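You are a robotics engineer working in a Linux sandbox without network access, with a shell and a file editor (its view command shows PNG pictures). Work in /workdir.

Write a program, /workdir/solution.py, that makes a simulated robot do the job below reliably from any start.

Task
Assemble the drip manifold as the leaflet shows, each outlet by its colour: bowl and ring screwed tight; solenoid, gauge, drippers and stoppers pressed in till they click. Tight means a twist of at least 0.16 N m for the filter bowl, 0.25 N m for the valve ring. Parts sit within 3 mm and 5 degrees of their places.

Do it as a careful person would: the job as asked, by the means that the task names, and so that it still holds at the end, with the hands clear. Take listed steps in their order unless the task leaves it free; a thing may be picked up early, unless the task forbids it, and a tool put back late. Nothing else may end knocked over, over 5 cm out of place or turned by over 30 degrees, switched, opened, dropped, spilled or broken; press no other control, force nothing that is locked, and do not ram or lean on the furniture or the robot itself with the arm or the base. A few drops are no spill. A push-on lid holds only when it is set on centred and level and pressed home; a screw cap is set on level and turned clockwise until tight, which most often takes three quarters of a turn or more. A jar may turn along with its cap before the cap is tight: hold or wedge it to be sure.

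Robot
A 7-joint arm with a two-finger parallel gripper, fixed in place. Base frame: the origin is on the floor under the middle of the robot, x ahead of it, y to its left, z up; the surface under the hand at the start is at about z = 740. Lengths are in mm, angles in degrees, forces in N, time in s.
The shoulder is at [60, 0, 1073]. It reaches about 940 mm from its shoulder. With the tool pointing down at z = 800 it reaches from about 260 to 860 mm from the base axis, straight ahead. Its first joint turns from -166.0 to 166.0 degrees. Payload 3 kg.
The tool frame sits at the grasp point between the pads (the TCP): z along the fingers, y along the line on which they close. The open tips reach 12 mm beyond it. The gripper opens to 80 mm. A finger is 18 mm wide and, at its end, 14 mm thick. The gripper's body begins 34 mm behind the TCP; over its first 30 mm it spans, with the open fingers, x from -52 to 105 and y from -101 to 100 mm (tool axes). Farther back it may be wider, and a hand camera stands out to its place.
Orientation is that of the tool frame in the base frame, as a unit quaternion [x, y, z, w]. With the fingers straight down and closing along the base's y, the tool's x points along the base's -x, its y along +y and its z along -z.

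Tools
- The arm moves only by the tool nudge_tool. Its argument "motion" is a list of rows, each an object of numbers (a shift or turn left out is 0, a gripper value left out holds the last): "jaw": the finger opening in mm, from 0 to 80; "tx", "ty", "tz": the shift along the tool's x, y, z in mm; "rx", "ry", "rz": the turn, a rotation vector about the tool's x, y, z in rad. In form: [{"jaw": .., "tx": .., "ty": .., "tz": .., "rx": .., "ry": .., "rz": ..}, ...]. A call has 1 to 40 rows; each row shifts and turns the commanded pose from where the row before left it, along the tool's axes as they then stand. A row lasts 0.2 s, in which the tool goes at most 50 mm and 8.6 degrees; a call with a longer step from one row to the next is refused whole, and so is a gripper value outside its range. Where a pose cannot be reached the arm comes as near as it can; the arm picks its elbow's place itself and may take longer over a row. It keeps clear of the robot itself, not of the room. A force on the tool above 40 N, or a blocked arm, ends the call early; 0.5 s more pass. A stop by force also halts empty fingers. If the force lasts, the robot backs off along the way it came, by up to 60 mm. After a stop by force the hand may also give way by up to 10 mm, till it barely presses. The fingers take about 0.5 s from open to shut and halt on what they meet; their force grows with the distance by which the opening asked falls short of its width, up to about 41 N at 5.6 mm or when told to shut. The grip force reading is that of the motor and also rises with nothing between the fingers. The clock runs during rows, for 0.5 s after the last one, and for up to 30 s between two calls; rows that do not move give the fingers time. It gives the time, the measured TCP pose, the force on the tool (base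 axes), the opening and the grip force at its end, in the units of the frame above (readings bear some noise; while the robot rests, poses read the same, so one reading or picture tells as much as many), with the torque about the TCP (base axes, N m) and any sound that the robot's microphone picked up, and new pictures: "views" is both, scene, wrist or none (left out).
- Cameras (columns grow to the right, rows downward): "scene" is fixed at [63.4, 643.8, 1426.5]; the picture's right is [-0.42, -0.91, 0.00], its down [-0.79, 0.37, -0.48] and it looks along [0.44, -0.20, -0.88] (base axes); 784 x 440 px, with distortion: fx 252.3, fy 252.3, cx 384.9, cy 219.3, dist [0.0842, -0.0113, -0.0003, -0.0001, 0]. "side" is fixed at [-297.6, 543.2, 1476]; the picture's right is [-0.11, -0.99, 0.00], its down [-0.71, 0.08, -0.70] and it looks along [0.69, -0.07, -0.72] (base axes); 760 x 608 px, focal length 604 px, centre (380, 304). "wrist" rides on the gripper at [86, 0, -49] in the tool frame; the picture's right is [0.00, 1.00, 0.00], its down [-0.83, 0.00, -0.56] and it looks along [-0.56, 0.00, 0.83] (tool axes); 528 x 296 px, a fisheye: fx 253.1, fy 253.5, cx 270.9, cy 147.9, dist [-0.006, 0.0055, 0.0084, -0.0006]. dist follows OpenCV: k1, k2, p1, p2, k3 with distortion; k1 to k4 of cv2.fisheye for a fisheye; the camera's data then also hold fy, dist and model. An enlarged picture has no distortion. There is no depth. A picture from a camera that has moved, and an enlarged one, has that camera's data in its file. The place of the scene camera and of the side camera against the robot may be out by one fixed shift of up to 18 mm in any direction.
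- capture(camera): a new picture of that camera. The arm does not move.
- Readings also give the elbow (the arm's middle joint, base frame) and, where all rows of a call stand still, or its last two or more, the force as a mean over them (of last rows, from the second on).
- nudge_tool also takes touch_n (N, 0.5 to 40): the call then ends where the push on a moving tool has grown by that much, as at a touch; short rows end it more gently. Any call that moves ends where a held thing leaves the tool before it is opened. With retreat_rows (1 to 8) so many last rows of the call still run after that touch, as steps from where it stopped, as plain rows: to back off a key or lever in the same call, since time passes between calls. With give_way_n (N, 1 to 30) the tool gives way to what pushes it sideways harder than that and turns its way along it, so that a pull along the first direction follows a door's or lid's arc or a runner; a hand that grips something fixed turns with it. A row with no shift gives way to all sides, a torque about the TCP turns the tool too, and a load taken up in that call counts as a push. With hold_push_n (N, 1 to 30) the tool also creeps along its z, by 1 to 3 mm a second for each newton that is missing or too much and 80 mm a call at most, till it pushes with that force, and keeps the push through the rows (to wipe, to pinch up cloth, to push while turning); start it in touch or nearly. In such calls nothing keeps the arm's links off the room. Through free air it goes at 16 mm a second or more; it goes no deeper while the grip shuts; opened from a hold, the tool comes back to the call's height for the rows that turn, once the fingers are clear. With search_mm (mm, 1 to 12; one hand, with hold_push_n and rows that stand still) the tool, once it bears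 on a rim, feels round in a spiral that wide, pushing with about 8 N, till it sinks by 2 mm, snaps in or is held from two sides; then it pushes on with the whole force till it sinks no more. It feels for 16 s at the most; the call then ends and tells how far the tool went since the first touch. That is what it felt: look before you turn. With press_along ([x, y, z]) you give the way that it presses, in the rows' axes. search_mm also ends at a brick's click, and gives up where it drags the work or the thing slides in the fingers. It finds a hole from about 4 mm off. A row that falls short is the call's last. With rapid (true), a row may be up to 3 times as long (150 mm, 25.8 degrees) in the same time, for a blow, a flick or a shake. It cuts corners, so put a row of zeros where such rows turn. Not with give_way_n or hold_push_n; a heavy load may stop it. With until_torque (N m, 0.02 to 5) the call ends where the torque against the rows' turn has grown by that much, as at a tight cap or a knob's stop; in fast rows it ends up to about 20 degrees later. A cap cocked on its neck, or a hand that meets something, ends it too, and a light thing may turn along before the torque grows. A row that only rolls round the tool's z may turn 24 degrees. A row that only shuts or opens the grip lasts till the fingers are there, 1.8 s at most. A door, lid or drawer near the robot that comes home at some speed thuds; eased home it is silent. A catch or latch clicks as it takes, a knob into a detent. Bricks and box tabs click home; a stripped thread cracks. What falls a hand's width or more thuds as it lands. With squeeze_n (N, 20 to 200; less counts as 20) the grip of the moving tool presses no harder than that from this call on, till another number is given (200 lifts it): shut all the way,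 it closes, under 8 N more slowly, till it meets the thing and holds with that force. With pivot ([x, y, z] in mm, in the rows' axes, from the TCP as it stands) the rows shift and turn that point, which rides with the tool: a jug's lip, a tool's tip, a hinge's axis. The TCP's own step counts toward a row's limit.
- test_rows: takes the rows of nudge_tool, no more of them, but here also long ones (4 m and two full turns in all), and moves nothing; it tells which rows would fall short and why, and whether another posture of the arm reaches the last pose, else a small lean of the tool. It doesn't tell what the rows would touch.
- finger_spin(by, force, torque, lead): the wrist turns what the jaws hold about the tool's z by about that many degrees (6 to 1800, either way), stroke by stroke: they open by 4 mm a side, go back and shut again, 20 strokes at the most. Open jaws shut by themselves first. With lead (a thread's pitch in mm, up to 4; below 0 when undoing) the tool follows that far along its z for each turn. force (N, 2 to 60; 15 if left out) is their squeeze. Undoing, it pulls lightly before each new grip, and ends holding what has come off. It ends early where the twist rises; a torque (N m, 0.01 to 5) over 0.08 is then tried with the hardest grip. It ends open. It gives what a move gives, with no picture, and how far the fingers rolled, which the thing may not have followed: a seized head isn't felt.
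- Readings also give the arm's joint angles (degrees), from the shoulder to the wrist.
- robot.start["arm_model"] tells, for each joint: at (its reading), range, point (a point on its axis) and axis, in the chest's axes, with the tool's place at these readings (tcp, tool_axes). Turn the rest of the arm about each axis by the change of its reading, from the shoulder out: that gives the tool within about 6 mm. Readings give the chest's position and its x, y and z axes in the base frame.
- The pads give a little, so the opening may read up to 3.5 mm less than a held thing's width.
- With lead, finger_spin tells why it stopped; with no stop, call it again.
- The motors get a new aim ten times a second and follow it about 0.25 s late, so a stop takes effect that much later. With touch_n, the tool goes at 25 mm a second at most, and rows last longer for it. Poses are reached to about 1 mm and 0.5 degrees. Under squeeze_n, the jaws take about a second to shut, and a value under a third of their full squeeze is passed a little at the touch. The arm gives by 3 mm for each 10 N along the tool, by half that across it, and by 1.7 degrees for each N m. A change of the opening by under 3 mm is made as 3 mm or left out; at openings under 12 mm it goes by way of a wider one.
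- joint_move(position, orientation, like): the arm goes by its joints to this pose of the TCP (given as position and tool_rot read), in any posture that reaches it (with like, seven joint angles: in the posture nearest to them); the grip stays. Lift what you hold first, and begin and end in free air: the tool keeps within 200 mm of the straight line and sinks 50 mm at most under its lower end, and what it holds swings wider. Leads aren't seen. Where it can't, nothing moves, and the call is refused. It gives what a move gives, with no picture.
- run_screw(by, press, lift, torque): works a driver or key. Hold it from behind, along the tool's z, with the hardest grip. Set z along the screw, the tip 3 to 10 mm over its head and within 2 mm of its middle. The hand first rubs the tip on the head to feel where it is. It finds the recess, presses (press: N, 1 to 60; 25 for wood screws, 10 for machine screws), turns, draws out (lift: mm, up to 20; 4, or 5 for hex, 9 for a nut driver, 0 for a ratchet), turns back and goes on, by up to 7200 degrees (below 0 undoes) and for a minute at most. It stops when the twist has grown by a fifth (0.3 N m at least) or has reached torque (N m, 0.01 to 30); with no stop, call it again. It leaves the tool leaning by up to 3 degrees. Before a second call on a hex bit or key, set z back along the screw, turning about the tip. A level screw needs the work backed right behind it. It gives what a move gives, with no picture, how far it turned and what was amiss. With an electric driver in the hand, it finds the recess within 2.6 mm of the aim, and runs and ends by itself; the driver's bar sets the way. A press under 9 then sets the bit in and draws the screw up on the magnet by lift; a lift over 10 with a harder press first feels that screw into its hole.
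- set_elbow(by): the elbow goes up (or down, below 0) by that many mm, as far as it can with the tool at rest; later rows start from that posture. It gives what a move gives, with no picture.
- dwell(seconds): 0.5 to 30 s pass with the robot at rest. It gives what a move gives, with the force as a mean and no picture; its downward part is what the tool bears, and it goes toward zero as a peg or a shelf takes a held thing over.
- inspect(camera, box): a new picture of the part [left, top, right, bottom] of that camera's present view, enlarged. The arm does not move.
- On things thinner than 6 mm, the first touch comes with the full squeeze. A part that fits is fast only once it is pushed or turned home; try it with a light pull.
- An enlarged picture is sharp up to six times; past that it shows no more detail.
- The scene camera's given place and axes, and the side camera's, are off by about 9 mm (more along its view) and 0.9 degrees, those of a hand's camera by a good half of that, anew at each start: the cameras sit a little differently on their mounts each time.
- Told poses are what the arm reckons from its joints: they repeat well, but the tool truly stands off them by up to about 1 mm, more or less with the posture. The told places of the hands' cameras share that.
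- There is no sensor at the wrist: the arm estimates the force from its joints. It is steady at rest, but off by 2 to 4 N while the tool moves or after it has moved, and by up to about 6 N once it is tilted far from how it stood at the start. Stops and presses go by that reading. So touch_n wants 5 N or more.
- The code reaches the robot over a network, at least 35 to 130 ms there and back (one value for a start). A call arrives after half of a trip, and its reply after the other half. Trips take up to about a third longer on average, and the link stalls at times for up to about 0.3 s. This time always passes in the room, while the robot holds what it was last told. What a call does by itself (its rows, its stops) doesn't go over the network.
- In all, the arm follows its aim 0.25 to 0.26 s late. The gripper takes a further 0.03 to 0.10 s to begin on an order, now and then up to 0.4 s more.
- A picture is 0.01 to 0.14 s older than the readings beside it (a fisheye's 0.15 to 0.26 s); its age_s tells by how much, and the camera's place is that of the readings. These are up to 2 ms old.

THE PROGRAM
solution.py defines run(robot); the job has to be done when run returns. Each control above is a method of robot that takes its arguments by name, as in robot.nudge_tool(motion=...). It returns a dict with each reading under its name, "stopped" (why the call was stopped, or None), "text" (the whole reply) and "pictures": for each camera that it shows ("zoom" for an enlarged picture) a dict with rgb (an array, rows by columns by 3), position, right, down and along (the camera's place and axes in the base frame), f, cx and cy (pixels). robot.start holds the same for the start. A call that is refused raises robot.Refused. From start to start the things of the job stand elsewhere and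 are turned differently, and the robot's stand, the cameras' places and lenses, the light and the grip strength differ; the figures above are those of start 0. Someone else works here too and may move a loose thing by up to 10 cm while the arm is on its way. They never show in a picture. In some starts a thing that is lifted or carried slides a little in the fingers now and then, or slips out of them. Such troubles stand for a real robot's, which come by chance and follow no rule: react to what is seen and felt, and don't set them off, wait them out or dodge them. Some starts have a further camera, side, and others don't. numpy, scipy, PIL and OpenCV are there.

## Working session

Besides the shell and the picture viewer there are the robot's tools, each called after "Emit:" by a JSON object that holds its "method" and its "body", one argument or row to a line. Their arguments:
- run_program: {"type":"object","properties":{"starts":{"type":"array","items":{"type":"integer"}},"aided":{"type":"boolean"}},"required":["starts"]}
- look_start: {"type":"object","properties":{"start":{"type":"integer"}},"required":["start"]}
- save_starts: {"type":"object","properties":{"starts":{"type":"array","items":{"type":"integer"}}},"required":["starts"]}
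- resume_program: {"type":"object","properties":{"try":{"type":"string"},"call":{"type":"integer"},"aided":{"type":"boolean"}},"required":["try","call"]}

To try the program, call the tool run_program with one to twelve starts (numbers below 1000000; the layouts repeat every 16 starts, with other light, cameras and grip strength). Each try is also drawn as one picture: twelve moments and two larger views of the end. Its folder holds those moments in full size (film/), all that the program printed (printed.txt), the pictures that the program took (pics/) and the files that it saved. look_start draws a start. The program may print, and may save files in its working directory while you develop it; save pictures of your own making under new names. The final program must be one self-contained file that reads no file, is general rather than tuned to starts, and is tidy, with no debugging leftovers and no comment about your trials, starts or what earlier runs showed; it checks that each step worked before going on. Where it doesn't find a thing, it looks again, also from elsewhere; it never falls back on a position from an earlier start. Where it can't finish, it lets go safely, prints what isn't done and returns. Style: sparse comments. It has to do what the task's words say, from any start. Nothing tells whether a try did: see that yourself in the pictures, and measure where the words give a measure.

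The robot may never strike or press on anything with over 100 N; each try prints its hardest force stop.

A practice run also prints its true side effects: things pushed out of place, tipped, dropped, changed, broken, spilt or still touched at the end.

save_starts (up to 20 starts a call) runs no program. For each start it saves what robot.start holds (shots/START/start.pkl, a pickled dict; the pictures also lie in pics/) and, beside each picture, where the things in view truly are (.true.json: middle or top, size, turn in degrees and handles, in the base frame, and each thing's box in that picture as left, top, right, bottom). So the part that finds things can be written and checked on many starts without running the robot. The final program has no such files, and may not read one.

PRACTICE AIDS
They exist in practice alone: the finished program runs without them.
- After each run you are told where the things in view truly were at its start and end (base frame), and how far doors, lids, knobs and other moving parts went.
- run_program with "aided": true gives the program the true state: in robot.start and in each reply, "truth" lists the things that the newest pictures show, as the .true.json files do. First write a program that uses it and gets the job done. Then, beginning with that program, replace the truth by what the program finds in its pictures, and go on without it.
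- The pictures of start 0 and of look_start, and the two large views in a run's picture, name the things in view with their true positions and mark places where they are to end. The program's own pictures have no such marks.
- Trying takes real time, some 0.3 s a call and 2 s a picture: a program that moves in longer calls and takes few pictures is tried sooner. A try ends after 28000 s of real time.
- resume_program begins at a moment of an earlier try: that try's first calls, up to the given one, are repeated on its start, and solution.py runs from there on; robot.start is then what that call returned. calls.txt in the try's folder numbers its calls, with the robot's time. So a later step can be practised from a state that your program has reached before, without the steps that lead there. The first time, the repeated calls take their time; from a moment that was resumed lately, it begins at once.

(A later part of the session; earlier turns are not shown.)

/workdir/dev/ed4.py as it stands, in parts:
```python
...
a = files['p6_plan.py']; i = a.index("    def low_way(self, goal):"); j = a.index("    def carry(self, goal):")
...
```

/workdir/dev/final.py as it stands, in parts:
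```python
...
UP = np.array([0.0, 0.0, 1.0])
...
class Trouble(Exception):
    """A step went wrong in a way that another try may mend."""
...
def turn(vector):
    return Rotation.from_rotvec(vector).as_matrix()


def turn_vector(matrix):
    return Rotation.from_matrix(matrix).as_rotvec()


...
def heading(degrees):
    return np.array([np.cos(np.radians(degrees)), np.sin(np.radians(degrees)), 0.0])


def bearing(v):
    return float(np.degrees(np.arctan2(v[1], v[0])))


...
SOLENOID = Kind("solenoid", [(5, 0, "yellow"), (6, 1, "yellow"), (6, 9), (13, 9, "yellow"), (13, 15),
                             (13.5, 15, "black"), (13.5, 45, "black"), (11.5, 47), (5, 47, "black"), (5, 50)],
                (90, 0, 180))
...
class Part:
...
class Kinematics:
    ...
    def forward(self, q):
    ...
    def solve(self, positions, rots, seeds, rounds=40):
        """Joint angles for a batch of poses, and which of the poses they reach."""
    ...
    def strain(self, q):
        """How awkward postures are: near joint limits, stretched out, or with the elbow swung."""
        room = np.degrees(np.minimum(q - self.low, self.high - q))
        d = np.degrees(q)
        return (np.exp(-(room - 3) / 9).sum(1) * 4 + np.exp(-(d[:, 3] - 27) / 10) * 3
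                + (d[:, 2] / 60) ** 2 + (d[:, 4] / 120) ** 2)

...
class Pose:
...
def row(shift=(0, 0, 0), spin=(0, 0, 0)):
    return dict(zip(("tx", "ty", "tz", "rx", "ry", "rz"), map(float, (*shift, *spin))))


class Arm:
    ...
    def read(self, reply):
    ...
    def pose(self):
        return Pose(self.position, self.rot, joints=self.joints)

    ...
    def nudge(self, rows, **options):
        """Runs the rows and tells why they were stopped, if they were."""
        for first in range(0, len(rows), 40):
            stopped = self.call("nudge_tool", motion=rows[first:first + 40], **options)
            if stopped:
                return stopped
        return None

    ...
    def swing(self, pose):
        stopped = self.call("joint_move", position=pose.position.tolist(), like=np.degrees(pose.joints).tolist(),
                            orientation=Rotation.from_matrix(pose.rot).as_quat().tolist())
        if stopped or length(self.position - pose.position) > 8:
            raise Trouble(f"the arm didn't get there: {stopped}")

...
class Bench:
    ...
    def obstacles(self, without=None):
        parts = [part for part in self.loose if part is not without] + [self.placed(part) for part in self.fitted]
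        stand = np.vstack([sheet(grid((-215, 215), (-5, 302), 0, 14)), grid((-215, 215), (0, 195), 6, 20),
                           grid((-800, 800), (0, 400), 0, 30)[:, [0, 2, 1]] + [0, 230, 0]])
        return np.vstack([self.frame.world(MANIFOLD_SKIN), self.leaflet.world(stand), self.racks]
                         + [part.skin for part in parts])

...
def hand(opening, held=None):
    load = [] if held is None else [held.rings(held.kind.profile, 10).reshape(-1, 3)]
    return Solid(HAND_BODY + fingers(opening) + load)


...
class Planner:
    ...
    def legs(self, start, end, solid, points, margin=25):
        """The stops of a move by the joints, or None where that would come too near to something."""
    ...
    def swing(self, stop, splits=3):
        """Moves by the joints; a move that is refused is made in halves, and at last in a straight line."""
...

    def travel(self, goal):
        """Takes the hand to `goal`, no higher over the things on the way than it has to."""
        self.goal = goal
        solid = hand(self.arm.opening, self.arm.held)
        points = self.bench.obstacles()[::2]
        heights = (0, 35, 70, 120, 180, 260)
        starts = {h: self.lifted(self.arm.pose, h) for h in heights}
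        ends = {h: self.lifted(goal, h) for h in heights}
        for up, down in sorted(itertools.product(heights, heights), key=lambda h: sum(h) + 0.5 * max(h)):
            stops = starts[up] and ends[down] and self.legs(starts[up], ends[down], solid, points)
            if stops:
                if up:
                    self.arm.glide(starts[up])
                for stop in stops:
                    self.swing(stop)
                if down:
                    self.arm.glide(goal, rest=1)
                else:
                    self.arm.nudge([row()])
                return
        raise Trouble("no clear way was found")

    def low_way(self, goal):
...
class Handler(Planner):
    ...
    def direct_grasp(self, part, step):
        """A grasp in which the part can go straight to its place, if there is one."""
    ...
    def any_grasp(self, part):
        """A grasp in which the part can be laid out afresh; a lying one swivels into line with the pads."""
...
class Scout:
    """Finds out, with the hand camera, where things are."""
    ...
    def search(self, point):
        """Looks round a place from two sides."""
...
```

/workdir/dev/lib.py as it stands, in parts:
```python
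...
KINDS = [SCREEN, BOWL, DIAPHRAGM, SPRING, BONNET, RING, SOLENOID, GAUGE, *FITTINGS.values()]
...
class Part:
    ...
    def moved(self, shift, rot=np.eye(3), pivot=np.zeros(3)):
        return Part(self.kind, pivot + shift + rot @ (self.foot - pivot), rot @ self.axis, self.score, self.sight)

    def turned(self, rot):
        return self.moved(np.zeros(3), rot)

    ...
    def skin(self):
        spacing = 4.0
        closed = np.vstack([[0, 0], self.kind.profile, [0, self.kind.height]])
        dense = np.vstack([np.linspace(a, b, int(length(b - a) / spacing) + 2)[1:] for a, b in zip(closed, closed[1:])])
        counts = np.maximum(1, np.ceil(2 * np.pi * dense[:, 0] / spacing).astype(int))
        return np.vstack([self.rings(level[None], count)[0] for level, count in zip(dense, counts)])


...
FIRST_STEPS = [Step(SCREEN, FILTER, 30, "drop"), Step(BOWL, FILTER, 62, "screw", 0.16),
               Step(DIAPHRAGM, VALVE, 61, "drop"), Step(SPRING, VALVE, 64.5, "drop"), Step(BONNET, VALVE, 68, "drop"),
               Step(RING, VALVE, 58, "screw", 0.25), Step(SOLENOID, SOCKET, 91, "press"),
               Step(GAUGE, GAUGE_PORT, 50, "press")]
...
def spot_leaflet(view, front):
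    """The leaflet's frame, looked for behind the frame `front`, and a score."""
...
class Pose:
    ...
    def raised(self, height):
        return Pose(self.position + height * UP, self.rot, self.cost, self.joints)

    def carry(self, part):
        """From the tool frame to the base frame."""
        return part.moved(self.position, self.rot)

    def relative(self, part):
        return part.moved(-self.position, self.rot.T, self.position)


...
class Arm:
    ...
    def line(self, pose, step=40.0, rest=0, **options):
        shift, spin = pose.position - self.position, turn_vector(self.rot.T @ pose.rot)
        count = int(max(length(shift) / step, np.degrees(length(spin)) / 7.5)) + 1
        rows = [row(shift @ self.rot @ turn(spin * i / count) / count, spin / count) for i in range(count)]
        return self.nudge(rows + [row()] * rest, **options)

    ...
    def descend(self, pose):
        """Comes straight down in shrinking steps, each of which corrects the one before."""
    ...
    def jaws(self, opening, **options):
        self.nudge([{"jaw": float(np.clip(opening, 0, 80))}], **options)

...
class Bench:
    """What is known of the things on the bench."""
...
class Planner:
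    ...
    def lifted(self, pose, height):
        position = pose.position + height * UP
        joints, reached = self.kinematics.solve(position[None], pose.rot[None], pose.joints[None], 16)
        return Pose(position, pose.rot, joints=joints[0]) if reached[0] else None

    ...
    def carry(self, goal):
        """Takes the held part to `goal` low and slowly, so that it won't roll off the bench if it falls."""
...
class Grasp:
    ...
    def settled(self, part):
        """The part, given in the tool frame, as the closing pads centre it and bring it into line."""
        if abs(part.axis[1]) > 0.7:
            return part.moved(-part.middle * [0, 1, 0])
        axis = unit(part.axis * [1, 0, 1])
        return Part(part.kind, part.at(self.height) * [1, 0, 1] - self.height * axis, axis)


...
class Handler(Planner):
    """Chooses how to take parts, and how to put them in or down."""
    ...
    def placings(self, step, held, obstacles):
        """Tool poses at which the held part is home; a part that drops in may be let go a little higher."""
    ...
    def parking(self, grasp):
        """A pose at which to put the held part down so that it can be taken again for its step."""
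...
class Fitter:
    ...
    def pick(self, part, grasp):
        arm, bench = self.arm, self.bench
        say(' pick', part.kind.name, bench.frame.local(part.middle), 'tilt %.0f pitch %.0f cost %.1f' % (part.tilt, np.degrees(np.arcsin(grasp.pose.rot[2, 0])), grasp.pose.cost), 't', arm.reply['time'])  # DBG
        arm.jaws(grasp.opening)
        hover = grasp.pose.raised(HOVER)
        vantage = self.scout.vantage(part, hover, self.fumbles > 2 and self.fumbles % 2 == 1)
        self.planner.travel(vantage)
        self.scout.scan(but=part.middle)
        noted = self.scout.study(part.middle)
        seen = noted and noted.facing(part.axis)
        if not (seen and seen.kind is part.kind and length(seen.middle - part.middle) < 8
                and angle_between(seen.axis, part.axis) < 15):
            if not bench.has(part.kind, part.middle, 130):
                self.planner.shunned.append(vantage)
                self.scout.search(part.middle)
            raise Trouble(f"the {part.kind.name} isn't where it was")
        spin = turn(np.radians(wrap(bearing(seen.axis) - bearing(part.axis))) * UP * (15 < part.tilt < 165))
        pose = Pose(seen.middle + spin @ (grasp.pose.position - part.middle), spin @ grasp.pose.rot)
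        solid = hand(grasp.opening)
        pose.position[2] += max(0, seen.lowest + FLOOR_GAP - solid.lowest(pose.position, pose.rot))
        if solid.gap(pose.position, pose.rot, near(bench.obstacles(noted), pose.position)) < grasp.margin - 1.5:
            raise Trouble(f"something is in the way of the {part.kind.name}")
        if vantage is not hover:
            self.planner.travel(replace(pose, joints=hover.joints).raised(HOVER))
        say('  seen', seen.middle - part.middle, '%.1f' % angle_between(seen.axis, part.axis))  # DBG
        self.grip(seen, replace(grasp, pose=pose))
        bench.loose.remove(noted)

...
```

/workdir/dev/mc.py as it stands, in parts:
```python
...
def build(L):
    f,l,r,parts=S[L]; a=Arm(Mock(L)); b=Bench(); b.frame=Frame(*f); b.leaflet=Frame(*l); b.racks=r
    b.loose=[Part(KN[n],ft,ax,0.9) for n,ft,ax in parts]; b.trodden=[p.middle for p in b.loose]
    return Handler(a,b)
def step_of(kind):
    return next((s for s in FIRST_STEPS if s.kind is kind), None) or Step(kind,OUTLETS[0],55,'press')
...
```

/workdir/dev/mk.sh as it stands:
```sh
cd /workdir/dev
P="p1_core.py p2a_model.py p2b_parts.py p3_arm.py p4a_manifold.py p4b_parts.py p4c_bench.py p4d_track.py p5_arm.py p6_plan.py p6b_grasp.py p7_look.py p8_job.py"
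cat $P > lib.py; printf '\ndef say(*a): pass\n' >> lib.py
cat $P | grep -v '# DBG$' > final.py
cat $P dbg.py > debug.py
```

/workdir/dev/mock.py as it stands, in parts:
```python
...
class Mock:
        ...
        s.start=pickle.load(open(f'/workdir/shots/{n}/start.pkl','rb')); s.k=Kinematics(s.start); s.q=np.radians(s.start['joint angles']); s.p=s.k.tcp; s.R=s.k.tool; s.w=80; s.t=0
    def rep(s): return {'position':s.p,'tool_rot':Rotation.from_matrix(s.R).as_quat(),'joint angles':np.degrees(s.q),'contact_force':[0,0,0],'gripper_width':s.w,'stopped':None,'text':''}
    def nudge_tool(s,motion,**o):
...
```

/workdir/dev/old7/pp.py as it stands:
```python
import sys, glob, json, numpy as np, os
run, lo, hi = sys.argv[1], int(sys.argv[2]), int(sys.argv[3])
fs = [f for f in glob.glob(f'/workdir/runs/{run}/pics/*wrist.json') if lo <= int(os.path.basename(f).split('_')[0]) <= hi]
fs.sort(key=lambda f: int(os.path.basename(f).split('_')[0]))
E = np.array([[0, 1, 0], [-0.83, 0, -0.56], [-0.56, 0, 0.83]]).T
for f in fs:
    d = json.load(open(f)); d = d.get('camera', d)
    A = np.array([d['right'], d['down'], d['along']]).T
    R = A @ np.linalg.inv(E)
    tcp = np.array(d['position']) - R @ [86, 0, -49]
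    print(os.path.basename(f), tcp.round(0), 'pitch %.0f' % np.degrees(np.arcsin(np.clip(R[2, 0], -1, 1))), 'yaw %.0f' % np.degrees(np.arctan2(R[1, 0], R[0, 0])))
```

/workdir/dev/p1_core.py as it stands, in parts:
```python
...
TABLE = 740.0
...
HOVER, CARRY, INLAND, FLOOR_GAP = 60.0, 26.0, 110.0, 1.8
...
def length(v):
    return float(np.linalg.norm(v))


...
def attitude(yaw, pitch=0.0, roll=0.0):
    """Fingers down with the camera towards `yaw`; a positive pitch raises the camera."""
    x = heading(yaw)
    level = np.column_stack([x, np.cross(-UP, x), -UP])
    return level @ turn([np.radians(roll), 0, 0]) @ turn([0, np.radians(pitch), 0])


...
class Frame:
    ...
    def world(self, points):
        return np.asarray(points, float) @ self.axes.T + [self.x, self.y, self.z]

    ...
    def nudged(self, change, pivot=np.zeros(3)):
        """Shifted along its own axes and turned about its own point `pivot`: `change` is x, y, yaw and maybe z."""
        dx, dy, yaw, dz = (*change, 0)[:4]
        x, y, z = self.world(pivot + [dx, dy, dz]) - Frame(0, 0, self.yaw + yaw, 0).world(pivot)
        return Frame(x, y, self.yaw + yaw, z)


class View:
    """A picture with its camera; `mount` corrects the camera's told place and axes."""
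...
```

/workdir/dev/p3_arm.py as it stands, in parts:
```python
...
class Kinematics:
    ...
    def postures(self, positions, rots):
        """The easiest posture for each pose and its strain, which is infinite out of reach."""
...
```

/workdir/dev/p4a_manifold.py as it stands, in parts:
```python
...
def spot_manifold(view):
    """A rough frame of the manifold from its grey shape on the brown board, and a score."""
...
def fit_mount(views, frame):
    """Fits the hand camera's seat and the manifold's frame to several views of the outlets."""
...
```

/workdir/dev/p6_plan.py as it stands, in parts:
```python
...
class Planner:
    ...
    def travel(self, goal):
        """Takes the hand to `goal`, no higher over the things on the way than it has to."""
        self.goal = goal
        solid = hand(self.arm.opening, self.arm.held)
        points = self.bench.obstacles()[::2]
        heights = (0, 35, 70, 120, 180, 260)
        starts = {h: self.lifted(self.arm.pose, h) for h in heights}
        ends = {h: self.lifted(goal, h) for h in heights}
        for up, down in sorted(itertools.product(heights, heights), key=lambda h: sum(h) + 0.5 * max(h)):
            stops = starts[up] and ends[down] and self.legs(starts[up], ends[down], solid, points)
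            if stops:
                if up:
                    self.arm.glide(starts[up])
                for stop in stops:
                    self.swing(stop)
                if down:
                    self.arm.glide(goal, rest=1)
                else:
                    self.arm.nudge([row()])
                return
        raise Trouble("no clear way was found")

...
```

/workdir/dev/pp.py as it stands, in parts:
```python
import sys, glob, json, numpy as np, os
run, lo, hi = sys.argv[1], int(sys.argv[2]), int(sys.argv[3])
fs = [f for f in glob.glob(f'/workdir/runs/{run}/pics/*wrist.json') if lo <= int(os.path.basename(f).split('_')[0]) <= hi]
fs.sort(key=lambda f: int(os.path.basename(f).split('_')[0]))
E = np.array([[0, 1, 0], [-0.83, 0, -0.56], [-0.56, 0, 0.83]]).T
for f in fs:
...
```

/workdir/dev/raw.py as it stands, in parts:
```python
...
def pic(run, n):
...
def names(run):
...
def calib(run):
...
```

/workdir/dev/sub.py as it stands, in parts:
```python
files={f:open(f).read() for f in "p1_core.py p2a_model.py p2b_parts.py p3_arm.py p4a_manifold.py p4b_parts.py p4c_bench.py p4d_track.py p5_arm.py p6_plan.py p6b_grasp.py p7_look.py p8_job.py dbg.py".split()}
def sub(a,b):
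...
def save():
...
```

```bash
cd /workdir/dev; export OMP_NUM_THREADS=1 OPENBLAS_NUM_THREADS=1; cat > s289.py <<'EOF'
from raw import *
from mock import Mock
np.set_printoptions(precision=1,suppress=True,linewidth=200)
run='038_start289'
N=[x for x in names(run) if x[0]>0]
print(N[:16])
frame=spot_manifold(View(pic(run,3)))[0]
Z=[n for n,k in N if k=='zoom'][1:5]
views=[View(pic(run,n)) for n in Z]
frame,mount=fit_mount(views,frame); print(frame,mount)
r=Mock(289); a=Arm(r); b=Bench(); b.frame=frame; a.mount=mount
b.leaflet,sc=spot_leaflet(View(pic(run,7),mount),frame.nudged([-130,210,0])); print(b.leaflet,sc)
k=a.kinematics
print(np.degrees(k.low),np.degrees(k.high),k.shoulder)
rot=attitude(-45.4,40)
for z in (758,790,818,830,850,900,1000):
    q,s=k.postures(np.array([[347,-83,z]],float),rot[None]); print(z,np.degrees(q[0]),s)
b.fitted=[s.home for s in FIRST_STEPS[:7]]
h=Handler(a,b)
if __name__=='__main__':
  for z in (818,):
    pos=np.array([347,-83,z],float)
    q,s=k.postures(pos[None],rot[None]); a.position,a.rot,a.joints=pos,rot,q[0]; a.opening=50
    for hh in (0,35,70,120,180,260):
        l=h.lifted(a.pose,hh); print(hh, l and np.degrees(l.joints))
EOF
python s289.py
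```

```text
[(3, 'wrist'), (7, 'wrist'), (8, 'zoom'), (11, 'zoom'), (15, 'zoom'), (18, 'zoom'), (22, 'zoom'), (26, 'wrist'), (27, 'zoom'), (28, 'zoom'), (29, 'zoom'), (30, 'zoom'), (31, 'zoom'), (35, 'wrist'), (36, 'zoom'), (37, 'zoom')]
Frame(x=np.float64(549.907256000838), y=np.float64(-9.914957981968334), yaw=np.float64(269.92008618491104), z=np.float64(740.1215633265864)) [-6.  -2.6  6.2  0.1 -0.2  0.5]
Frame(x=np.float64(741.8359508807694), y=np.float64(177.8175303965681), yaw=np.float64(266.42008618491104), z=np.float64(740.1215633265864)) 0.9012084603309631
[-164.  -99. -164.    6. -164.  -33. -209.] [164.  99. 164. 174. 164. 179. 119.] [  60.2    0.1 1073.1]
758 [  -6.    15.1   -2.1  165.  -143.2   39.7    0.8] [4.]
790 [  -8.3    6.3   -1.8  167.8 -140.2   35.2   -5.6] [4.6]
818 [ -13.1   -1.6    1.1  170.  -136.5   30.9  -12.3] [5.2]
830 [ -19.5   -5.     6.8  170.8 -134.7   28.5  -15. ] [5.4]
850 [ -17.4  -10.9    3.   171.  -130.7   25.2  -21.3] [inf]
900 [ -30.   -27.    11.5  171.  -115.5   13.4  -40.3] [inf]
1000 [   0.8  -96.   -24.6  171.   -60.7   61.3 -115.5] [inf]
0 [ -12.9   -1.6    0.8  170.  -136.5   30.9  -12.3]
35 None
70 None
120 None
180 None
260 None
```

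```bash
cd /workdir/dev; export OMP_NUM_THREADS=1 OPENBLAS_NUM_THREADS=1; cat sub.py; cat mc.py; cat mkscenes.py; nproc; sed -n 1,80p p1_core.py
```

```text
files={f:open(f).read() for f in "p1_core.py p2a_model.py p2b_parts.py p3_arm.py p4a_manifold.py p4b_parts.py p4c_bench.py p4d_track.py p5_arm.py p6_plan.py p6b_grasp.py p7_look.py p8_job.py dbg.py".split()}
def sub(a,b):
    hit=[f for f,s in files.items() if a in s]
    assert len(hit)==1 and files[hit[0]].count(a)==1,(a,hit)
    files[hit[0]]=files[hit[0]].replace(a,b)
def save():
    for f,s in files.items(): open(f,'w').write(s)
from data2 import *
from mock import Mock
import sys
S=pickle.load(open('scenes.pkl','rb'))
def build(L):
    f,l,r,parts=S[L]; a=Arm(Mock(L)); b=Bench(); b.frame=Frame(*f); b.leaflet=Frame(*l); b.racks=r
    b.loose=[Part(KN[n],ft,ax,0.9) for n,ft,ax in parts]; b.trodden=[p.middle for p in b.loose]
    return Handler(a,b)
def step_of(kind):
    return next((s for s in FIRST_STEPS if s.kind is kind), None) or Step(kind,OUTLETS[0],55,'press')
def case(seed):
    rng=np.random.default_rng(seed); L=seed%16; h=build(L); b=h.bench
    parts=sorted(b.loose,key=lambda p:min(KINDS.index(p.kind),8)+rng.random())
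    i=rng.integers(16); b.loose=parts[i:]; b.fitted=[s.home for s in FIRST_STEPS[:i]]
    p=parts[i]; tree=cKDTree(b.obstacles(p)[:,:2][b.obstacles(p)[:,2]<TABLE+60])
    for _ in range(50):
        q=p.moved(heading(rng.uniform(0,360))*rng.uniform(50,100))
        if tree.query(q.skin[:,:2])[0].min()>7: break
    b.loose[0]=q
    return h,q
def can(h,p):
    return h.any_grasp(p) or h.direct_grasp(p,step_of(p.kind))
if __name__=='__main__':
    for seed in range(int(sys.argv[1]),int(sys.argv[2])):
        h,q=case(seed); b=h.bench
        for p in b.loose:
            if length(p.middle-q.middle)<70 and not can(h,p):
                others=[length(o.middle-p.middle) for o in b.loose if o is not p]
                print(seed,'moved' if p is q else 'neigh',p.kind.name,round(p.tilt),'r %.0f'%length((p.middle-h.kinematics.shoulder)[:2]),'leaflet',b.leaflet.local(p.middle)[:2].round(),'man',b.frame.local(p.middle)[:2].round(),'near %.0f'%min(others+[999]),flush=True)
from s224 import *
out={}
for L in range(16):
    s={0:240,1:241,2:242,3:243}.get(L, 208+L); run=('031' if L<4 else '030')+f'_start{s}'
    frame,mount,gain=calib(run); b=Bench(); b.frame=frame
    N=[n for n,k in names(run) if n>0 and k=='wrist']
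    for n in N[1:4]:
        b.leaflet,sc=spot_leaflet(View(pic(run,n),mount),frame.nudged([-130,210,0]))
        if sc>0.6: break
    for n in N[2:10]: b.note_racks(b.mask(View(pic(run,n),mount,gain)))
    parts=truth(L)
    out[L]=(frame,b.leaflet,b.racks,[(p.kind.name,p.foot,p.axis) for p in parts])
    print(L,len(parts),len(b.racks),round(sc,2),flush=True)
pickle.dump({L:([f.x,f.y,f.yaw,f.z],[l.x,l.y,l.yaw,l.z],r,p) for L,(f,l,r,p) in out.items()},open('scenes.pkl','wb'))
1
"""Assembles the drip manifold by its leaflet. Lengths are in mm, in the robot's base frame."""
import itertools
from contextlib import suppress
from dataclasses import dataclass, replace
from functools import cached_property

import cv2
import numpy as np
from scipy.ndimage import map_coordinates, maximum_filter1d
from scipy.optimize import least_squares
from scipy.spatial import ConvexHull, cKDTree
from scipy.spatial.transform import Rotation

TABLE = 740.0
UP = np.array([0.0, 0.0, 1.0])
HOVER, CARRY, INLAND, FLOOR_GAP = 60.0, 26.0, 110.0, 1.8
LEAD, THREAD = 2.4, 1080
GIVE = np.array([0.23, 0.23, 0.38])


class Trouble(Exception):
    """A step went wrong in a way that another try may mend."""


class Refusal(Trouble):
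    """The robot won't make a move."""


class Hopeless(Exception):
    """The job can't be finished."""


# ---------------------------------------------------------------- geometry

def unit(v):
    v = np.asarray(v, float)
    return v / (np.linalg.norm(v, axis=-1, keepdims=True) + 1e-12)


def length(v):
    return float(np.linalg.norm(v))


def turn(vector):
    return Rotation.from_rotvec(vector).as_matrix()


def turn_vector(matrix):
    return Rotation.from_matrix(matrix).as_rotvec()


def angle_between(a, b):
    return float(np.degrees(np.arccos(np.clip(unit(a) @ unit(b), -1, 1))))


def heading(degrees):
    return np.array([np.cos(np.radians(degrees)), np.sin(np.radians(degrees)), 0.0])


def bearing(v):
    return float(np.degrees(np.arctan2(v[1], v[0])))


def wrap(degrees):
    return (degrees + 180) % 360 - 180


def attitude(yaw, pitch=0.0, roll=0.0):
    """Fingers down with the camera towards `yaw`; a positive pitch raises the camera."""
    x = heading(yaw)
    level = np.column_stack([x, np.cross(-UP, x), -UP])
    return level @ turn([np.radians(roll), 0, 0]) @ turn([0, np.radians(pitch), 0])


def across(axis):
    first = unit(np.cross(axis, UP if abs(axis[2]) < 0.9 else [1.0, 0, 0]))
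    return first, np.cross(axis, first)


def circle(count):
```

```bash
cd /workdir/dev; export OMP_NUM_THREADS=1 OPENBLAS_NUM_THREADS=1; mkdir -p old8; cp p*.py final.py old8/; cat > ed9.py <<'EOF'
from sub import *
sub('''    def travel(self, goal):
        """Takes the hand to `goal`, no higher over the things on the way than it has to."""
        self.goal = goal
        solid = hand(self.arm.opening, self.arm.held)
        points = self.bench.obstacles()[::2]
        heights = (0, 35, 70, 120, 180, 260)
''','''    def unfold(self, solid, points):
        """Takes the hand up and aside if the arm is too cramped to lift it straight; tells whether it did."""
        start, kinematics = self.arm.pose, self.kinematics
        if self.lifted(start, 260):
            return False
        lean = turn_vector(attitude(bearing(start.rot[:, 0])) @ start.rot.T)
        ways = itertools.product(range(0, 360, 45), (10, 60, 130), (30, 80, 160), (0, 0.5, 1))
        positions, rots = map(np.array, zip(*[
            (start.position + reach * heading(yaw) + height * UP, turn(share * lean) @ start.rot)
            for yaw, reach, height, share in ways]))
        joints, reached = kinematics.solve(positions, rots, np.tile(start.joints, (len(rots), 1)))
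        reached &= kinematics.solve(positions + 150 * UP, rots, joints)[1]
        costs = kinematics.strain(joints) + np.abs(joints - start.joints).max(1) - positions[:, 2] / 100
        for i in [i for i in np.argsort(costs) if reached[i]][:60]:
            if stops := self.legs(start, Pose(positions[i], rots[i], joints=joints[i]), solid, points):
                for stop in stops:
                    self.swing(stop)
                return True
        return False

    def travel(self, goal):
        self.goal = goal
        way = hand(self.arm.opening, self.arm.held), self.bench.obstacles()[::2]
        if not (self.cross(goal, *way) or self.unfold(*way) and self.cross(goal, *way)):
            raise Trouble("no clear way was found")

    def cross(self, goal, solid, points):
        """Takes the hand to `goal`, no higher over the things on the way than it has to; tells whether it could."""
        heights = (0, 35, 70, 120, 180, 260)
''')
sub('''                    self.arm.nudge([row()])
                return
        raise Trouble("no clear way was found")
''','''                    self.arm.nudge([row()])
                return True
        return False
''')
save()
EOF
python ed9.py; sh mk.sh; cat > s289b.py <<'EOF'
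from s289 import *
import time
sol=Part(SOLENOID,np.array([328,-105,753.])+heading(-45)*SOLENOID.height/2,heading(135),0.9)
b.trodden=[np.array(p,float) for p in [(372,143,750),(349,-21,750),(330,-181,750),(376,-285,750),(496,-430,750),(739,-175,750),(662,84,750),(509,570,750),(751,446,750)]]
sc=Scout(a,b,h); sc.scan=lambda but=None: print('   scan at',a.position)
old=Arm.swing
def sw(self,pose): print('    swing',pose.position,'pitch %.0f'%np.degrees(np.arcsin(pose.rot[2,0])),np.degrees(pose.joints)); old(self,pose)
Arm.swing=sw
for z,q4 in ((818,None),(850,174),(878,174)):
    pos=np.array([347,-83,z],float)
    q,s=k.postures(np.array([[347,-83,830.]]),rot[None]); q=q[0].copy()
    if q4:
        k.high=k.high+np.radians(3); q=k.solve(pos[None],rot[None],q[None],40)[0][0]; k.high=k.high-np.radians(3)
    P,R=k.forward(q[None])[:2]; r.p,r.R,r.q,r.w=P[0],R[0],q,38; a.read(r.rep()); print('from',a.position,np.degrees(q))
    t=time.time(); sc.search(a.position); print('t',time.time()-t)
b.loose=[sol]
print(sol.middle,sol.tilt)
g=h.direct_grasp(sol,FIRST_STEPS[7]); print('direct',g and (g.pose.position,g.pose.cost))
g=h.any_grasp(sol); print('any',g and (g.pose.position,g.pose.cost,np.degrees(np.arcsin(g.pose.rot[2,0])),bearing(g.pose.rot[:,0])))
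EOF
python s289b.py | tail -n +12
```

```text
from [347. -83. 830.] [ -19.5   -5.     6.8  170.8 -134.7   28.5  -15. ]
    swing [375.1 -82.2 953.4] pitch 30 [-11.7  -9.9   0.1 146.6  -5.9  72.9  -8.1]
   scan at [375.1 -82.2 953.4]
    swing [ 417.9 -125.   938.8] pitch 0 [ -16.2  -16.3   -3.3  158.6   -1.5   37.6 -168. ]
   scan at [ 417.9 -125.   938.8]
t 0.4292914867401123
from [347. -83. 850.] [ -17.7  -10.8    3.3  172.3 -130.8   25.2  -21.2]
    swing [ 477.  -83. 1010.] pitch -0 [  -1.8  -16.8   -9.4  146.4   -3.5   50.3 -143.1]
    swing [375.1 -82.2 953.4] pitch 30 [-11.7  -9.9   0.1 146.6  -5.9  72.9  -8.1]
   scan at [375.1 -82.2 953.4]
    swing [ 417.9 -125.   938.8] pitch 0 [ -16.2  -16.3   -3.3  158.6   -1.5   37.6 -168. ]
   scan at [ 417.9 -125.   938.8]
t 0.6250660419464111
from [348.7 -83.5 879.1] [ -23.   -19.1    6.4  174.  -123.8   19.6  -30.7]
    swing [ 478.7  -83.5 1039.1] pitch -0 [  -1.8  -19.    -9.1  143.7   -3.6   55.1 -142.9]
    swing [376.7 -82.7 953.4] pitch 30 [-11.7  -9.7   0.1 146.3  -5.9  72.9  -8.2]
   scan at [376.7 -82.7 953.4]
    swing [ 419.6 -125.5  938.8] pitch 0 [ -16.3  -15.9   -3.1  158.3   -1.4   37.6 -168.1]
   scan at [ 419.6 -125.5  938.8]
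t 0.6244320869445801
[ 328. -105.  753.] 90.0
direct None
any (array([ 325.5, -102.5,  756.1]), np.float64(2.8061769336524667), np.float64(-28.0), -45.00000000000002)
```

```bash
cd /workdir/dev; export OMP_NUM_THREADS=1 OPENBLAS_NUM_THREADS=1; cat > mc2.py <<'EOF'
from mc import *
import copy,time
np.set_printoptions(precision=0,suppress=True,linewidth=200)
def real_nudge(s,motion,**o):
    k=copy.copy(s.k); k.low=k.low-np.radians(3); k.high=k.high+np.radians(3)
    p,R=s.p,s.R
    for r in motion:
        s.w=r.get('jaw',s.w); p=p+R@[r.get(c,0) for c in('tx','ty','tz')]; R=R@turn([r.get(c,0) for c in('rx','ry','rz')])
        q,ok=k.solve(p[None],R[None],s.q[None],9); s.q=q[0]
        P,RR=k.forward(q)[:2]; s.p,s.R=P[0],RR[0]
    return s.rep()
Mock.nudge_tool=real_nudge
used=[0]
ou=Planner.unfold
def unfold(self,*a):
    r=ou(self,*a); used[0]+=r; return r
Planner.unfold=unfold
def one(seed):
    rng=np.random.default_rng(seed); L=seed%16; h=build(L); b=h.bench; a=h.arm; r=a.robot
    parts=sorted(b.loose,key=lambda p:min(KINDS.index(p.kind),8)+rng.random())
    i=rng.integers(16); b.loose=parts[i:]; b.fitted=[s.home for s in FIRST_STEPS[:i]]
    p=parts[i]; ob=b.obstacles(p); tree=cKDTree(ob[:,:2][ob[:,2]<TABLE+60])
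    for _ in range(500):
        loc=np.array([rng.uniform(-620,420),rng.uniform(-270,-150) if rng.random()<0.8 else rng.uniform(-150,200),0])
        spin=turn(UP*rng.uniform(0,6.28)); q=p.turned(spin); q=q.moved((b.frame.world(loc)-q.middle)*[1,1,0])
        rad=length((q.middle-h.kinematics.shoulder)[:2])
        if tree.query(q.skin[:,:2])[0].min()>15 and (rad<360 or 780<rad<880 ): break
    b.loose[0]=q; step=step_of(q.kind)
    g=h.direct_grasp(q,step); direct=bool(g); g=g or h.any_grasp(q)
    tag=f'{seed} {q.kind.name} tilt {q.tilt:.0f} r {rad:.0f} direct {direct}'
    if not g: return tag+' NO GRASP'
    sc=Scout(a,b,h); n=[0]
    def scan(but=None): n[0]+=1
    sc.scan=scan; used[0]=0
    try:
        a.jaws(g.opening); h.travel(g.pose.raised(HOVER)); a.descend(g.pose); a.jaws(g.width)
    except Trouble as t: return tag+f' APPROACH {t}'
    state=r.p,r.R,r.q,r.w; b.loose.remove(q); out=''
    a.held=g.settled(a.pose.relative(q))
    try:
        goal=h.placings(step,a.held,b.obstacles())[0].raised(60) if direct else h.parking(g).raised(HOVER)
        h.carry(goal)
    except Trouble as t: out+=f' CARRY {t}'
    except IndexError: out+=' noplace'
    for lift in (0,26,60):
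        r.p,r.R,r.q,r.w=state; a.read(r.rep()); a.held=None; n[0]=0
        a.line(a.pose.raised(lift),15); a.line(a.pose.raised(HOVER),20); sc.search(a.position)
        if n[0]==0: out+=f' STUCK{lift}'
    return (tag+out+f' unfolds {used[0]}') if out or used[0] else None
t=time.time()
for seed in range(int(sys.argv[1]),int(sys.argv[2])):
    m=one(seed)
    if m: print(m,flush=True)
print('t',time.time()-t)
EOF
timeout 500 python mc2.py 0 160
```

```text
Traceback (most recent call last):
  File "/workdir/dev/mc2.py", line 52, in <module>
    m=one(seed)
  File "/workdir/dev/mc2.py", line 42, in one
    h.carry(goal)
    ~~~~~~~^^^^^^
  File "/workdir/dev/lib.py", line 1450, in carry
    say('  carry', stops and [int(s.carry(arm.held).lowest - TABLE) for s in stops], 't', arm.reply['time'])  # DBG
                                                                                          ~~~~~~~~~^^^^^^^^
KeyError: 'time'
```

```bash
cd /workdir/dev; export OMP_NUM_THREADS=1 OPENBLAS_NUM_THREADS=1; sed -i "s/'stopped':None,'text':''}/'stopped':None,'text':'','time':0}/" mock.py; timeout 400 python mc2.py 0 160
```

```text
5 filter bowl tilt 0 r 249 direct True STUCK26 STUCK60 unfolds 0
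22 valve ring tilt 0 r 271 direct True STUCK60 unfolds 0
51 gauge tilt 0 r 228 direct True STUCK26 STUCK60 unfolds 0
53 black stopper tilt 0 r 257 direct True STUCK60 unfolds 0
59 filter screen tilt 0 r 294 direct True STUCK26 STUCK60 unfolds 0
86 filter screen tilt 0 r 242 direct True STUCK26 STUCK60 unfolds 0
97 black stopper tilt 0 r 229 direct True STUCK60 unfolds 0
102 black stopper tilt 0 r 236 direct True STUCK60 unfolds 0
115 diaphragm tilt 0 r 252 direct True STUCK60 unfolds 0
122 filter bowl tilt 0 r 267 direct True STUCK26 STUCK60 unfolds 0
123 gauge tilt 0 r 290 direct True STUCK60 unfolds 0
```

```bash
cd /workdir/dev; export OMP_NUM_THREADS=1 OPENBLAS_NUM_THREADS=1; sed -i 's/^t=time.time()$/if __name__=="__main__":\n  t=time.time()/; s/^for seed in range(int(sys.argv\[1\]),int(sys.argv\[2\])):$/  for seed in (eval(sys.argv[1])):/; s/^print(.t.,time.time()-t)$/  print("t",time.time()-t)/' mc2.py; cat > mc3.py <<'EOF'
from mc2 import *
ot=Planner.travel
def travel(self,goal):
    try: ot(self,goal)
    except Trouble as t:
        a=self.arm
        print('  fail',t,'from',a.position,np.degrees(a.joints),'pitch %.0f'%np.degrees(np.arcsin(a.rot[2,0])),'to',goal.position,np.degrees(goal.joints),[bool(self.lifted(a.pose,h)) for h in (0,35,70,120,180,260)],[bool(self.lifted(goal,h)) for h in (0,35,70,120,180,260)]); raise
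Planner.travel=travel
oo=Planner.outlooks
def outlooks(self,*a,**k):
    r=oo(self,*a,**k)
    if not r: print('  no outlooks',a[0])
    return r
Planner.outlooks=outlooks
for s in eval(sys.argv[1]): print(one(s))
EOF
timeout 400 python mc3.py "(5,22,59,123)"
```

```text
  fail no clear way was found from [ 205. -204.  859.] [   0.    7.  -60.  152. -164.  -25.  -13.] pitch 0 to [ 225. -224.  953.] [-52. -18.   0. 155.  -3.  73.  -5.] [False, False, False, False, False, False] [True, True, True, True, True, True]
  fail no clear way was found from [ 205. -204.  859.] [   0.    7.  -60.  152. -164.  -25.  -13.] pitch 0 to [ 212. -232.  953.] [-61. -19.   0. 155.   7.  73.  10.] [False, False, False, False, False, False] [True, True, True, True, True, True]
  fail no clear way was found from [ 205. -204.  859.] [   0.    7.  -60.  152. -164.  -25.  -13.] pitch 0 to [ 232. -305.  972.] [ -58.  -27.   -2.  162.   -2.   45. -164.] [False, False, False, False, False, False] [True, True, True, True, True, True]
  fail no clear way was found from [ 205. -204.  859.] [   0.    7.  -60.  152. -164.  -25.  -13.] pitch 0 to [ 279. -278.  972.] [ -40.  -26.  -13.  161.   -8.   45. -180.] [False, False, False, False, False, False] [True, True, True, True, True, True]
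  fail no clear way was found from [ 260. -182.  904.] [   6.   -2.  -60.  150. -164.  -31.    9.] pitch -3 to [ 280. -202.  953.] [-43. -14.  -0. 151.   1.  73.   1.] [False, False, False, False, False, False] [True, True, True, True, True, True]
  fail no clear way was found from [ 260. -182.  904.] [   6.   -2.  -60.  150. -164.  -31.    9.] pitch -3 to [ 287. -189.  953.] [-33. -16.  -1. 153. -10.  72. -13.] [False, False, False, False, False, False] [True, True, True, True, True, True]
  fail no clear way was found from [ 260. -182.  904.] [   6.   -2.  -60.  150. -164.  -31.    9.] pitch -3 to [ 334. -256.  972.] [ -34.  -22.  -10.  158.   -5.   44. -174.] [False, False, False, False, False, False] [True, True, True, True, True, True]
  fail no clear way was found from [ 260. -182.  904.] [   6.   -2.  -60.  150. -164.  -31.    9.] pitch -3 to [ 287. -283.  972.] [ -50.  -24.   -1.  160.   -1.   44. -155.] [False, False, False, False, False, False] [True, True, True, True, True, True]
5 filter bowl tilt 0 r 249 direct True STUCK26 STUCK60 unfolds 0
  fail no clear way was found from [331. -36. 877.] [-64.   7.  62. 148. 164. -29. -50.] pitch -1 to [358. -36. 953.] [ -5. -14.   0. 151.  -3.  73.  -4.] [False, False, False, False, False, False] [True, True, True, True, True, True]
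  fail no clear way was found from [331. -36. 877.] [-64.   7.  62. 148. 164. -29. -50.] pitch -1 to [354. -49. 953.] [-15. -15.   0. 152.   8.  72.  11.] [False, False, False, False, False, False] [True, True, True, True, True, True]
  fail no clear way was found from [331. -36. 877.] [-64.   7.  62. 148. 164. -29. -50.] pitch -1 to [422. -88. 971.] [ -12.  -22.   -2.  158.   -1.   44. -163.] [False, False, False, False, False, False] [True, True, True, True, True, True]
  fail no clear way was found from [331. -36. 877.] [-64.   7.  62. 148. 164. -29. -50.] pitch -1 to [436. -35. 971.] [   6.  -21.  -12.  157.   -6.   44. -181.] [False, False, False, False, False, False] [True, True, True, True, True, True]
22 valve ring tilt 0 r 271 direct True STUCK60 unfolds 0
  fail no clear way was found from [276. 202. 888.] [  93.    9.  -56.  144. -164.  -32.  -34.] pitch 1 to [291. 226. 953.] [ 48. -10.   0. 147.  -6.  73.  -9.] [False, False, False, False, False, False] [True, True, True, True, True, True]
  fail no clear way was found from [276. 202. 888.] [  93.    9.  -56.  144. -164.  -32.  -34.] pitch 1 to [301. 216. 953.] [ 39. -10.  -0. 147.   5.  73.   7.] [False, False, False, False, False, False] [True, True, True, True, True, True]
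  fail no clear way was found from [276. 202. 888.] [  93.    9.  -56.  144. -164.  -32.  -34.] pitch 1 to [263. 227. 953.] [ 66. -23.  -5. 161. -31.  63. -39.] [False, False, False, False, False, False] [True, True, True, True, True, True]
  fail no clear way was found from [276. 202. 888.] [  93.    9.  -56.  144. -164.  -32.  -34.] pitch 1 to [264. 224. 993.] [ 66. -29.  -4. 159. -29.  70. -42.] [False, False, False, False, False, False] [True, True, True, True, True, True]
  fail no clear way was found from [289. 215. 917.] [ 125.    7.  -88.  143. -164.  -33.  -32.] pitch 5 to [304. 238. 953.] [ 47.  -8.   0. 144.  -6.  73.  -9.] [False, False, False, False, False, False] [True, True, True, True, True, True]
  fail no clear way was found from [289. 215. 917.] [ 125.    7.  -88.  143. -164.  -33.  -32.] pitch 5 to [314. 228. 953.] [ 40.  -7.  -0. 144.   5.  73.   7.] [False, False, False, False, False, False] [True, True, True, True, True, True]
  fail no clear way was found from [289. 215. 917.] [ 125.    7.  -88.  143. -164.  -33.  -32.] pitch 5 to [276. 239. 953.] [ 61. -20.  -1. 158. -30.  61. -41.] [False, False, False, False, False, False] [True, True, True, True, True, True]
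  fail no clear way was found from [289. 215. 917.] [ 125.    7.  -88.  143. -164.  -33.  -32.] pitch 5 to [277. 236. 993.] [ 66. -25.  -5. 156. -30.  69. -43.] [False, False, False, False, False, False] [True, True, True, True, True, True]
59 filter screen tilt 0 r 294 direct True STUCK26 STUCK60 unfolds 0
  fail no clear way was found from [282. 186. 889.] [ 36.   4.  20. 148. 153. -30. -71.] pitch -12 to [307. 200. 953.] [ 37. -11.  -0. 148.   4.  73.   5.] [False, False, False, False, False, False] [True, True, True, True, True, True]
  fail no clear way was found from [282. 186. 889.] [ 36.   4.  20. 148. 153. -30. -71.] pitch -12 to [297. 210. 953.] [ 45. -12.   0. 149.  -7.  73. -10.] [False, False, False, False, False, False] [True, True, True, True, True, True]
  fail no clear way was found from [282. 186. 889.] [ 36.   4.  20. 148. 153. -30. -71.] pitch -12 to [269. 211. 953.] [ 64. -25.  -5. 163. -32.  62. -41.] [False, False, False, False, False, False] [True, True, True, True, True, True]
  fail no clear way was found from [282. 186. 889.] [ 36.   4.  20. 148. 153. -30. -71.] pitch -12 to [270. 208. 993.] [ 63. -31.  -4. 161. -30.  69. -44.] [False, False, False, False, False, False] [True, True, True, True, True, True]
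123 gauge tilt 0 r 290 direct True STUCK60 unfolds 0
```

```bash
cd /workdir/dev; export OMP_NUM_THREADS=1 OPENBLAS_NUM_THREADS=1; cat > ed10.py <<'EOF'
from sub import *
s=files['p6_plan.py']
old=s[s.index('    def unfold(self'):s.index('    def travel(self')]
sub(old,'''    def unfold(self, solid, points):
        """Raises the hand by shoulder, elbow and wrist if the arm is too cramped to lift it straight."""
        start, kinematics = self.arm.pose, self.kinematics
        if self.lifted(start, 260):
            return False
        bends = [(0, a, 0, b, 0, c, 0) for a, b, c in itertools.product(np.linspace(-0.75, 0.75, 11), repeat=3)]
        joints = np.clip(start.joints + bends, kinematics.low + 0.1, kinematics.high - 0.1)
        positions, rots = kinematics.forward(joints)[:2]
        miss = np.linalg.norm(positions - start.position - 200 * UP, axis=1)
        for i in np.argsort(miss / 50 + kinematics.strain(joints) + 6 * rots[:, 2, 2])[:60]:
            if stops := self.legs(start, Pose(positions[i], rots[i], joints=joints[i]), solid, points):
                for stop in stops:
                    self.swing(stop)
                return True
        return False

''')
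sub('''        starts = {h: self.lifted(self.arm.pose, h) for h in heights}
''','''        starts = {h: self.lifted(self.arm.pose, h) if h else self.arm.pose for h in heights}
''')
save()
EOF
python ed10.py; sh mk.sh; python s289b.py | tail -n +12;  timeout 400 python mc3.py "(5,22,51,53,59,86,97,102,115,122,123)"
```

```text
from [347. -83. 830.] [ -19.5   -5.     6.8  170.8 -134.7   28.5  -15. ]
    swing [375.1 -82.2 953.4] pitch 30 [-11.7  -9.9   0.1 146.6  -5.9  72.9  -8.1]
   scan at [375.1 -82.2 953.4]
    swing [ 417.9 -125.   938.8] pitch 0 [ -16.2  -16.3   -3.3  158.6   -1.5   37.6 -168. ]
   scan at [ 417.9 -125.   938.8]
t 0.39856410026550293
from [347. -83. 850.] [ -17.7  -10.8    3.3  172.3 -130.8   25.2  -21.2]
    swing [375.1 -82.2 953.4] pitch 30 [-11.7  -9.9   0.1 146.6  -5.9  72.9  -8.1]
   scan at [375.1 -82.2 953.4]
    swing [ 417.9 -125.   938.8] pitch 0 [ -16.2  -16.3   -3.3  158.6   -1.5   37.6 -168. ]
   scan at [ 417.9 -125.   938.8]
t 0.39293885231018066
from [348.7 -83.5 879.1] [ -23.   -19.1    6.4  174.  -123.8   19.6  -30.7]
    swing [376.7 -82.7 953.4] pitch 30 [-11.7  -9.7   0.1 146.3  -5.9  72.9  -8.2]
   scan at [376.7 -82.7 953.4]
    swing [ 419.6 -125.5  938.8] pitch 0 [ -16.3  -15.9   -3.1  158.3   -1.4   37.6 -168.1]
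   scan at [ 419.6 -125.5  938.8]
t 0.3894023895263672
[ 328. -105.  753.] 90.0
direct None
any (array([ 325.5, -102.5,  756.1]), np.float64(2.8061769336524667), np.float64(-28.0), -45.00000000000002)
None
None
None
None
None
None
None
None
None
None
None
```

```bash
cd /workdir/dev; export OMP_NUM_THREADS=1 OPENBLAS_NUM_THREADS=1; sed -i 's/(rad<360 or 780<rad<880 )/(rad<340 or (seed%4==0 and 780<rad<880))/' mc2.py; timeout 420 python mc2.py "range(200,400)"
```

```text
229 gauge tilt 0 r 268 direct True unfolds 2
```

```bash
cd /workdir/dev; export OMP_NUM_THREADS=1 OPENBLAS_NUM_THREADS=1; awk 'length>120' final.py; python -m pyflakes final.py 2>/dev/null; python -c "import final" && cp final.py ../solution.py; diff old8/final.py final.py; for s in $(seq 283 294); do echo "== $s $(tail -1 ../runs/038_start$s/calls.txt)"; python pp.py 038_start$s 100 9999 | awk '{gsub(/[\[\]]/," "); if ($4+0>850) print}' | head -8; done
```

```text
1376a1377,1392
>     def unfold(self, solid, points):
>         """Raises the hand by shoulder, elbow and wrist if the arm is too cramped to lift it straight."""
>         start, kinematics = self.arm.pose, self.kinematics
>         if self.lifted(start, 260):
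>             return False
>         bends = [(0, a, 0, b, 0, c, 0) for a, b, c in itertools.product(np.linspace(-0.75, 0.75, 11), repeat=3)]
>         joints = np.clip(start.joints + bends, kinematics.low + 0.1, kinematics.high - 0.1)
>         positions, rots = kinematics.forward(joints)[:2]
>         miss = np.linalg.norm(positions - start.position - 200 * UP, axis=1)
>         for i in np.argsort(miss / 50 + kinematics.strain(joints) + 6 * rots[:, 2, 2])[:60]:
>             if stops := self.legs(start, Pose(positions[i], rots[i], joints=joints[i]), solid, points):
>                 for stop in stops:
>                     self.swing(stop)
>                 return True
>         return False
> 
1378d1393
<         """Takes the hand to `goal`, no higher over the things on the way than it has to."""
1380,1381c1395,1400
<         solid = hand(self.arm.opening, self.arm.held)
<         points = self.bench.obstacles()[::2]
---
>         way = hand(self.arm.opening, self.arm.held), self.bench.obstacles()[::2]
>         if not (self.cross(goal, *way) or self.unfold(*way) and self.cross(goal, *way)):
>             raise Trouble("no clear way was found")
> 
>     def cross(self, goal, solid, points):
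>         """Takes the hand to `goal`, no higher over the things on the way than it has to; tells whether it could."""
1383c1402
<         starts = {h: self.lifted(self.arm.pose, h) for h in heights}
---
>         starts = {h: self.lifted(self.arm.pose, h) if h else self.arm.pose for h in heights}
1396,1397c1415,1416
<                 return
<         raise Trouble("no clear way was found")
---
>                 return True
>         return False
== 283 1003 1118.0 s nudge_tool
== 284 1049 1167.0 s nudge_tool
== 285 1111 1240.9 s nudge_tool
== 286 1045 1241.3 s nudge_tool
== 287 1041 1173.2 s nudge_tool
== 288 1092 1275.5 s nudge_tool
== 289 438 539.4 s nudge_tool
== 290 1104 1261.2 s nudge_tool
== 291 1083 1214.9 s nudge_tool
682_wrist.json  660. -89. 954.  pitch 30 yaw -180
689_wrist.json   618. -111.  954.  pitch 30 yaw 60
== 292 1124 1266.6 s nudge_tool
103_wrist.json  270. 677. 987.  pitch 10 yaw -115
111_wrist.json  279. 813. 858.  pitch 15 yaw 60
117_wrist.json  259. 736. 940.  pitch -0 yaw -105
123_wrist.json  260. 795. 954.  pitch 30 yaw 45
131_wrist.json  280. 813. 858.  pitch 15 yaw 90
326_wrist.json  373. 664. 864.  pitch 29 yaw -30
1134_wrist.json  519. 193. 954.  pitch 30 yaw -135
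1138_wrist.json  507. 146. 954.  pitch 30 yaw 105
== 293 988 1145.4 s nudge_tool
== 294 1056 1168.7 s nudge_tool
```

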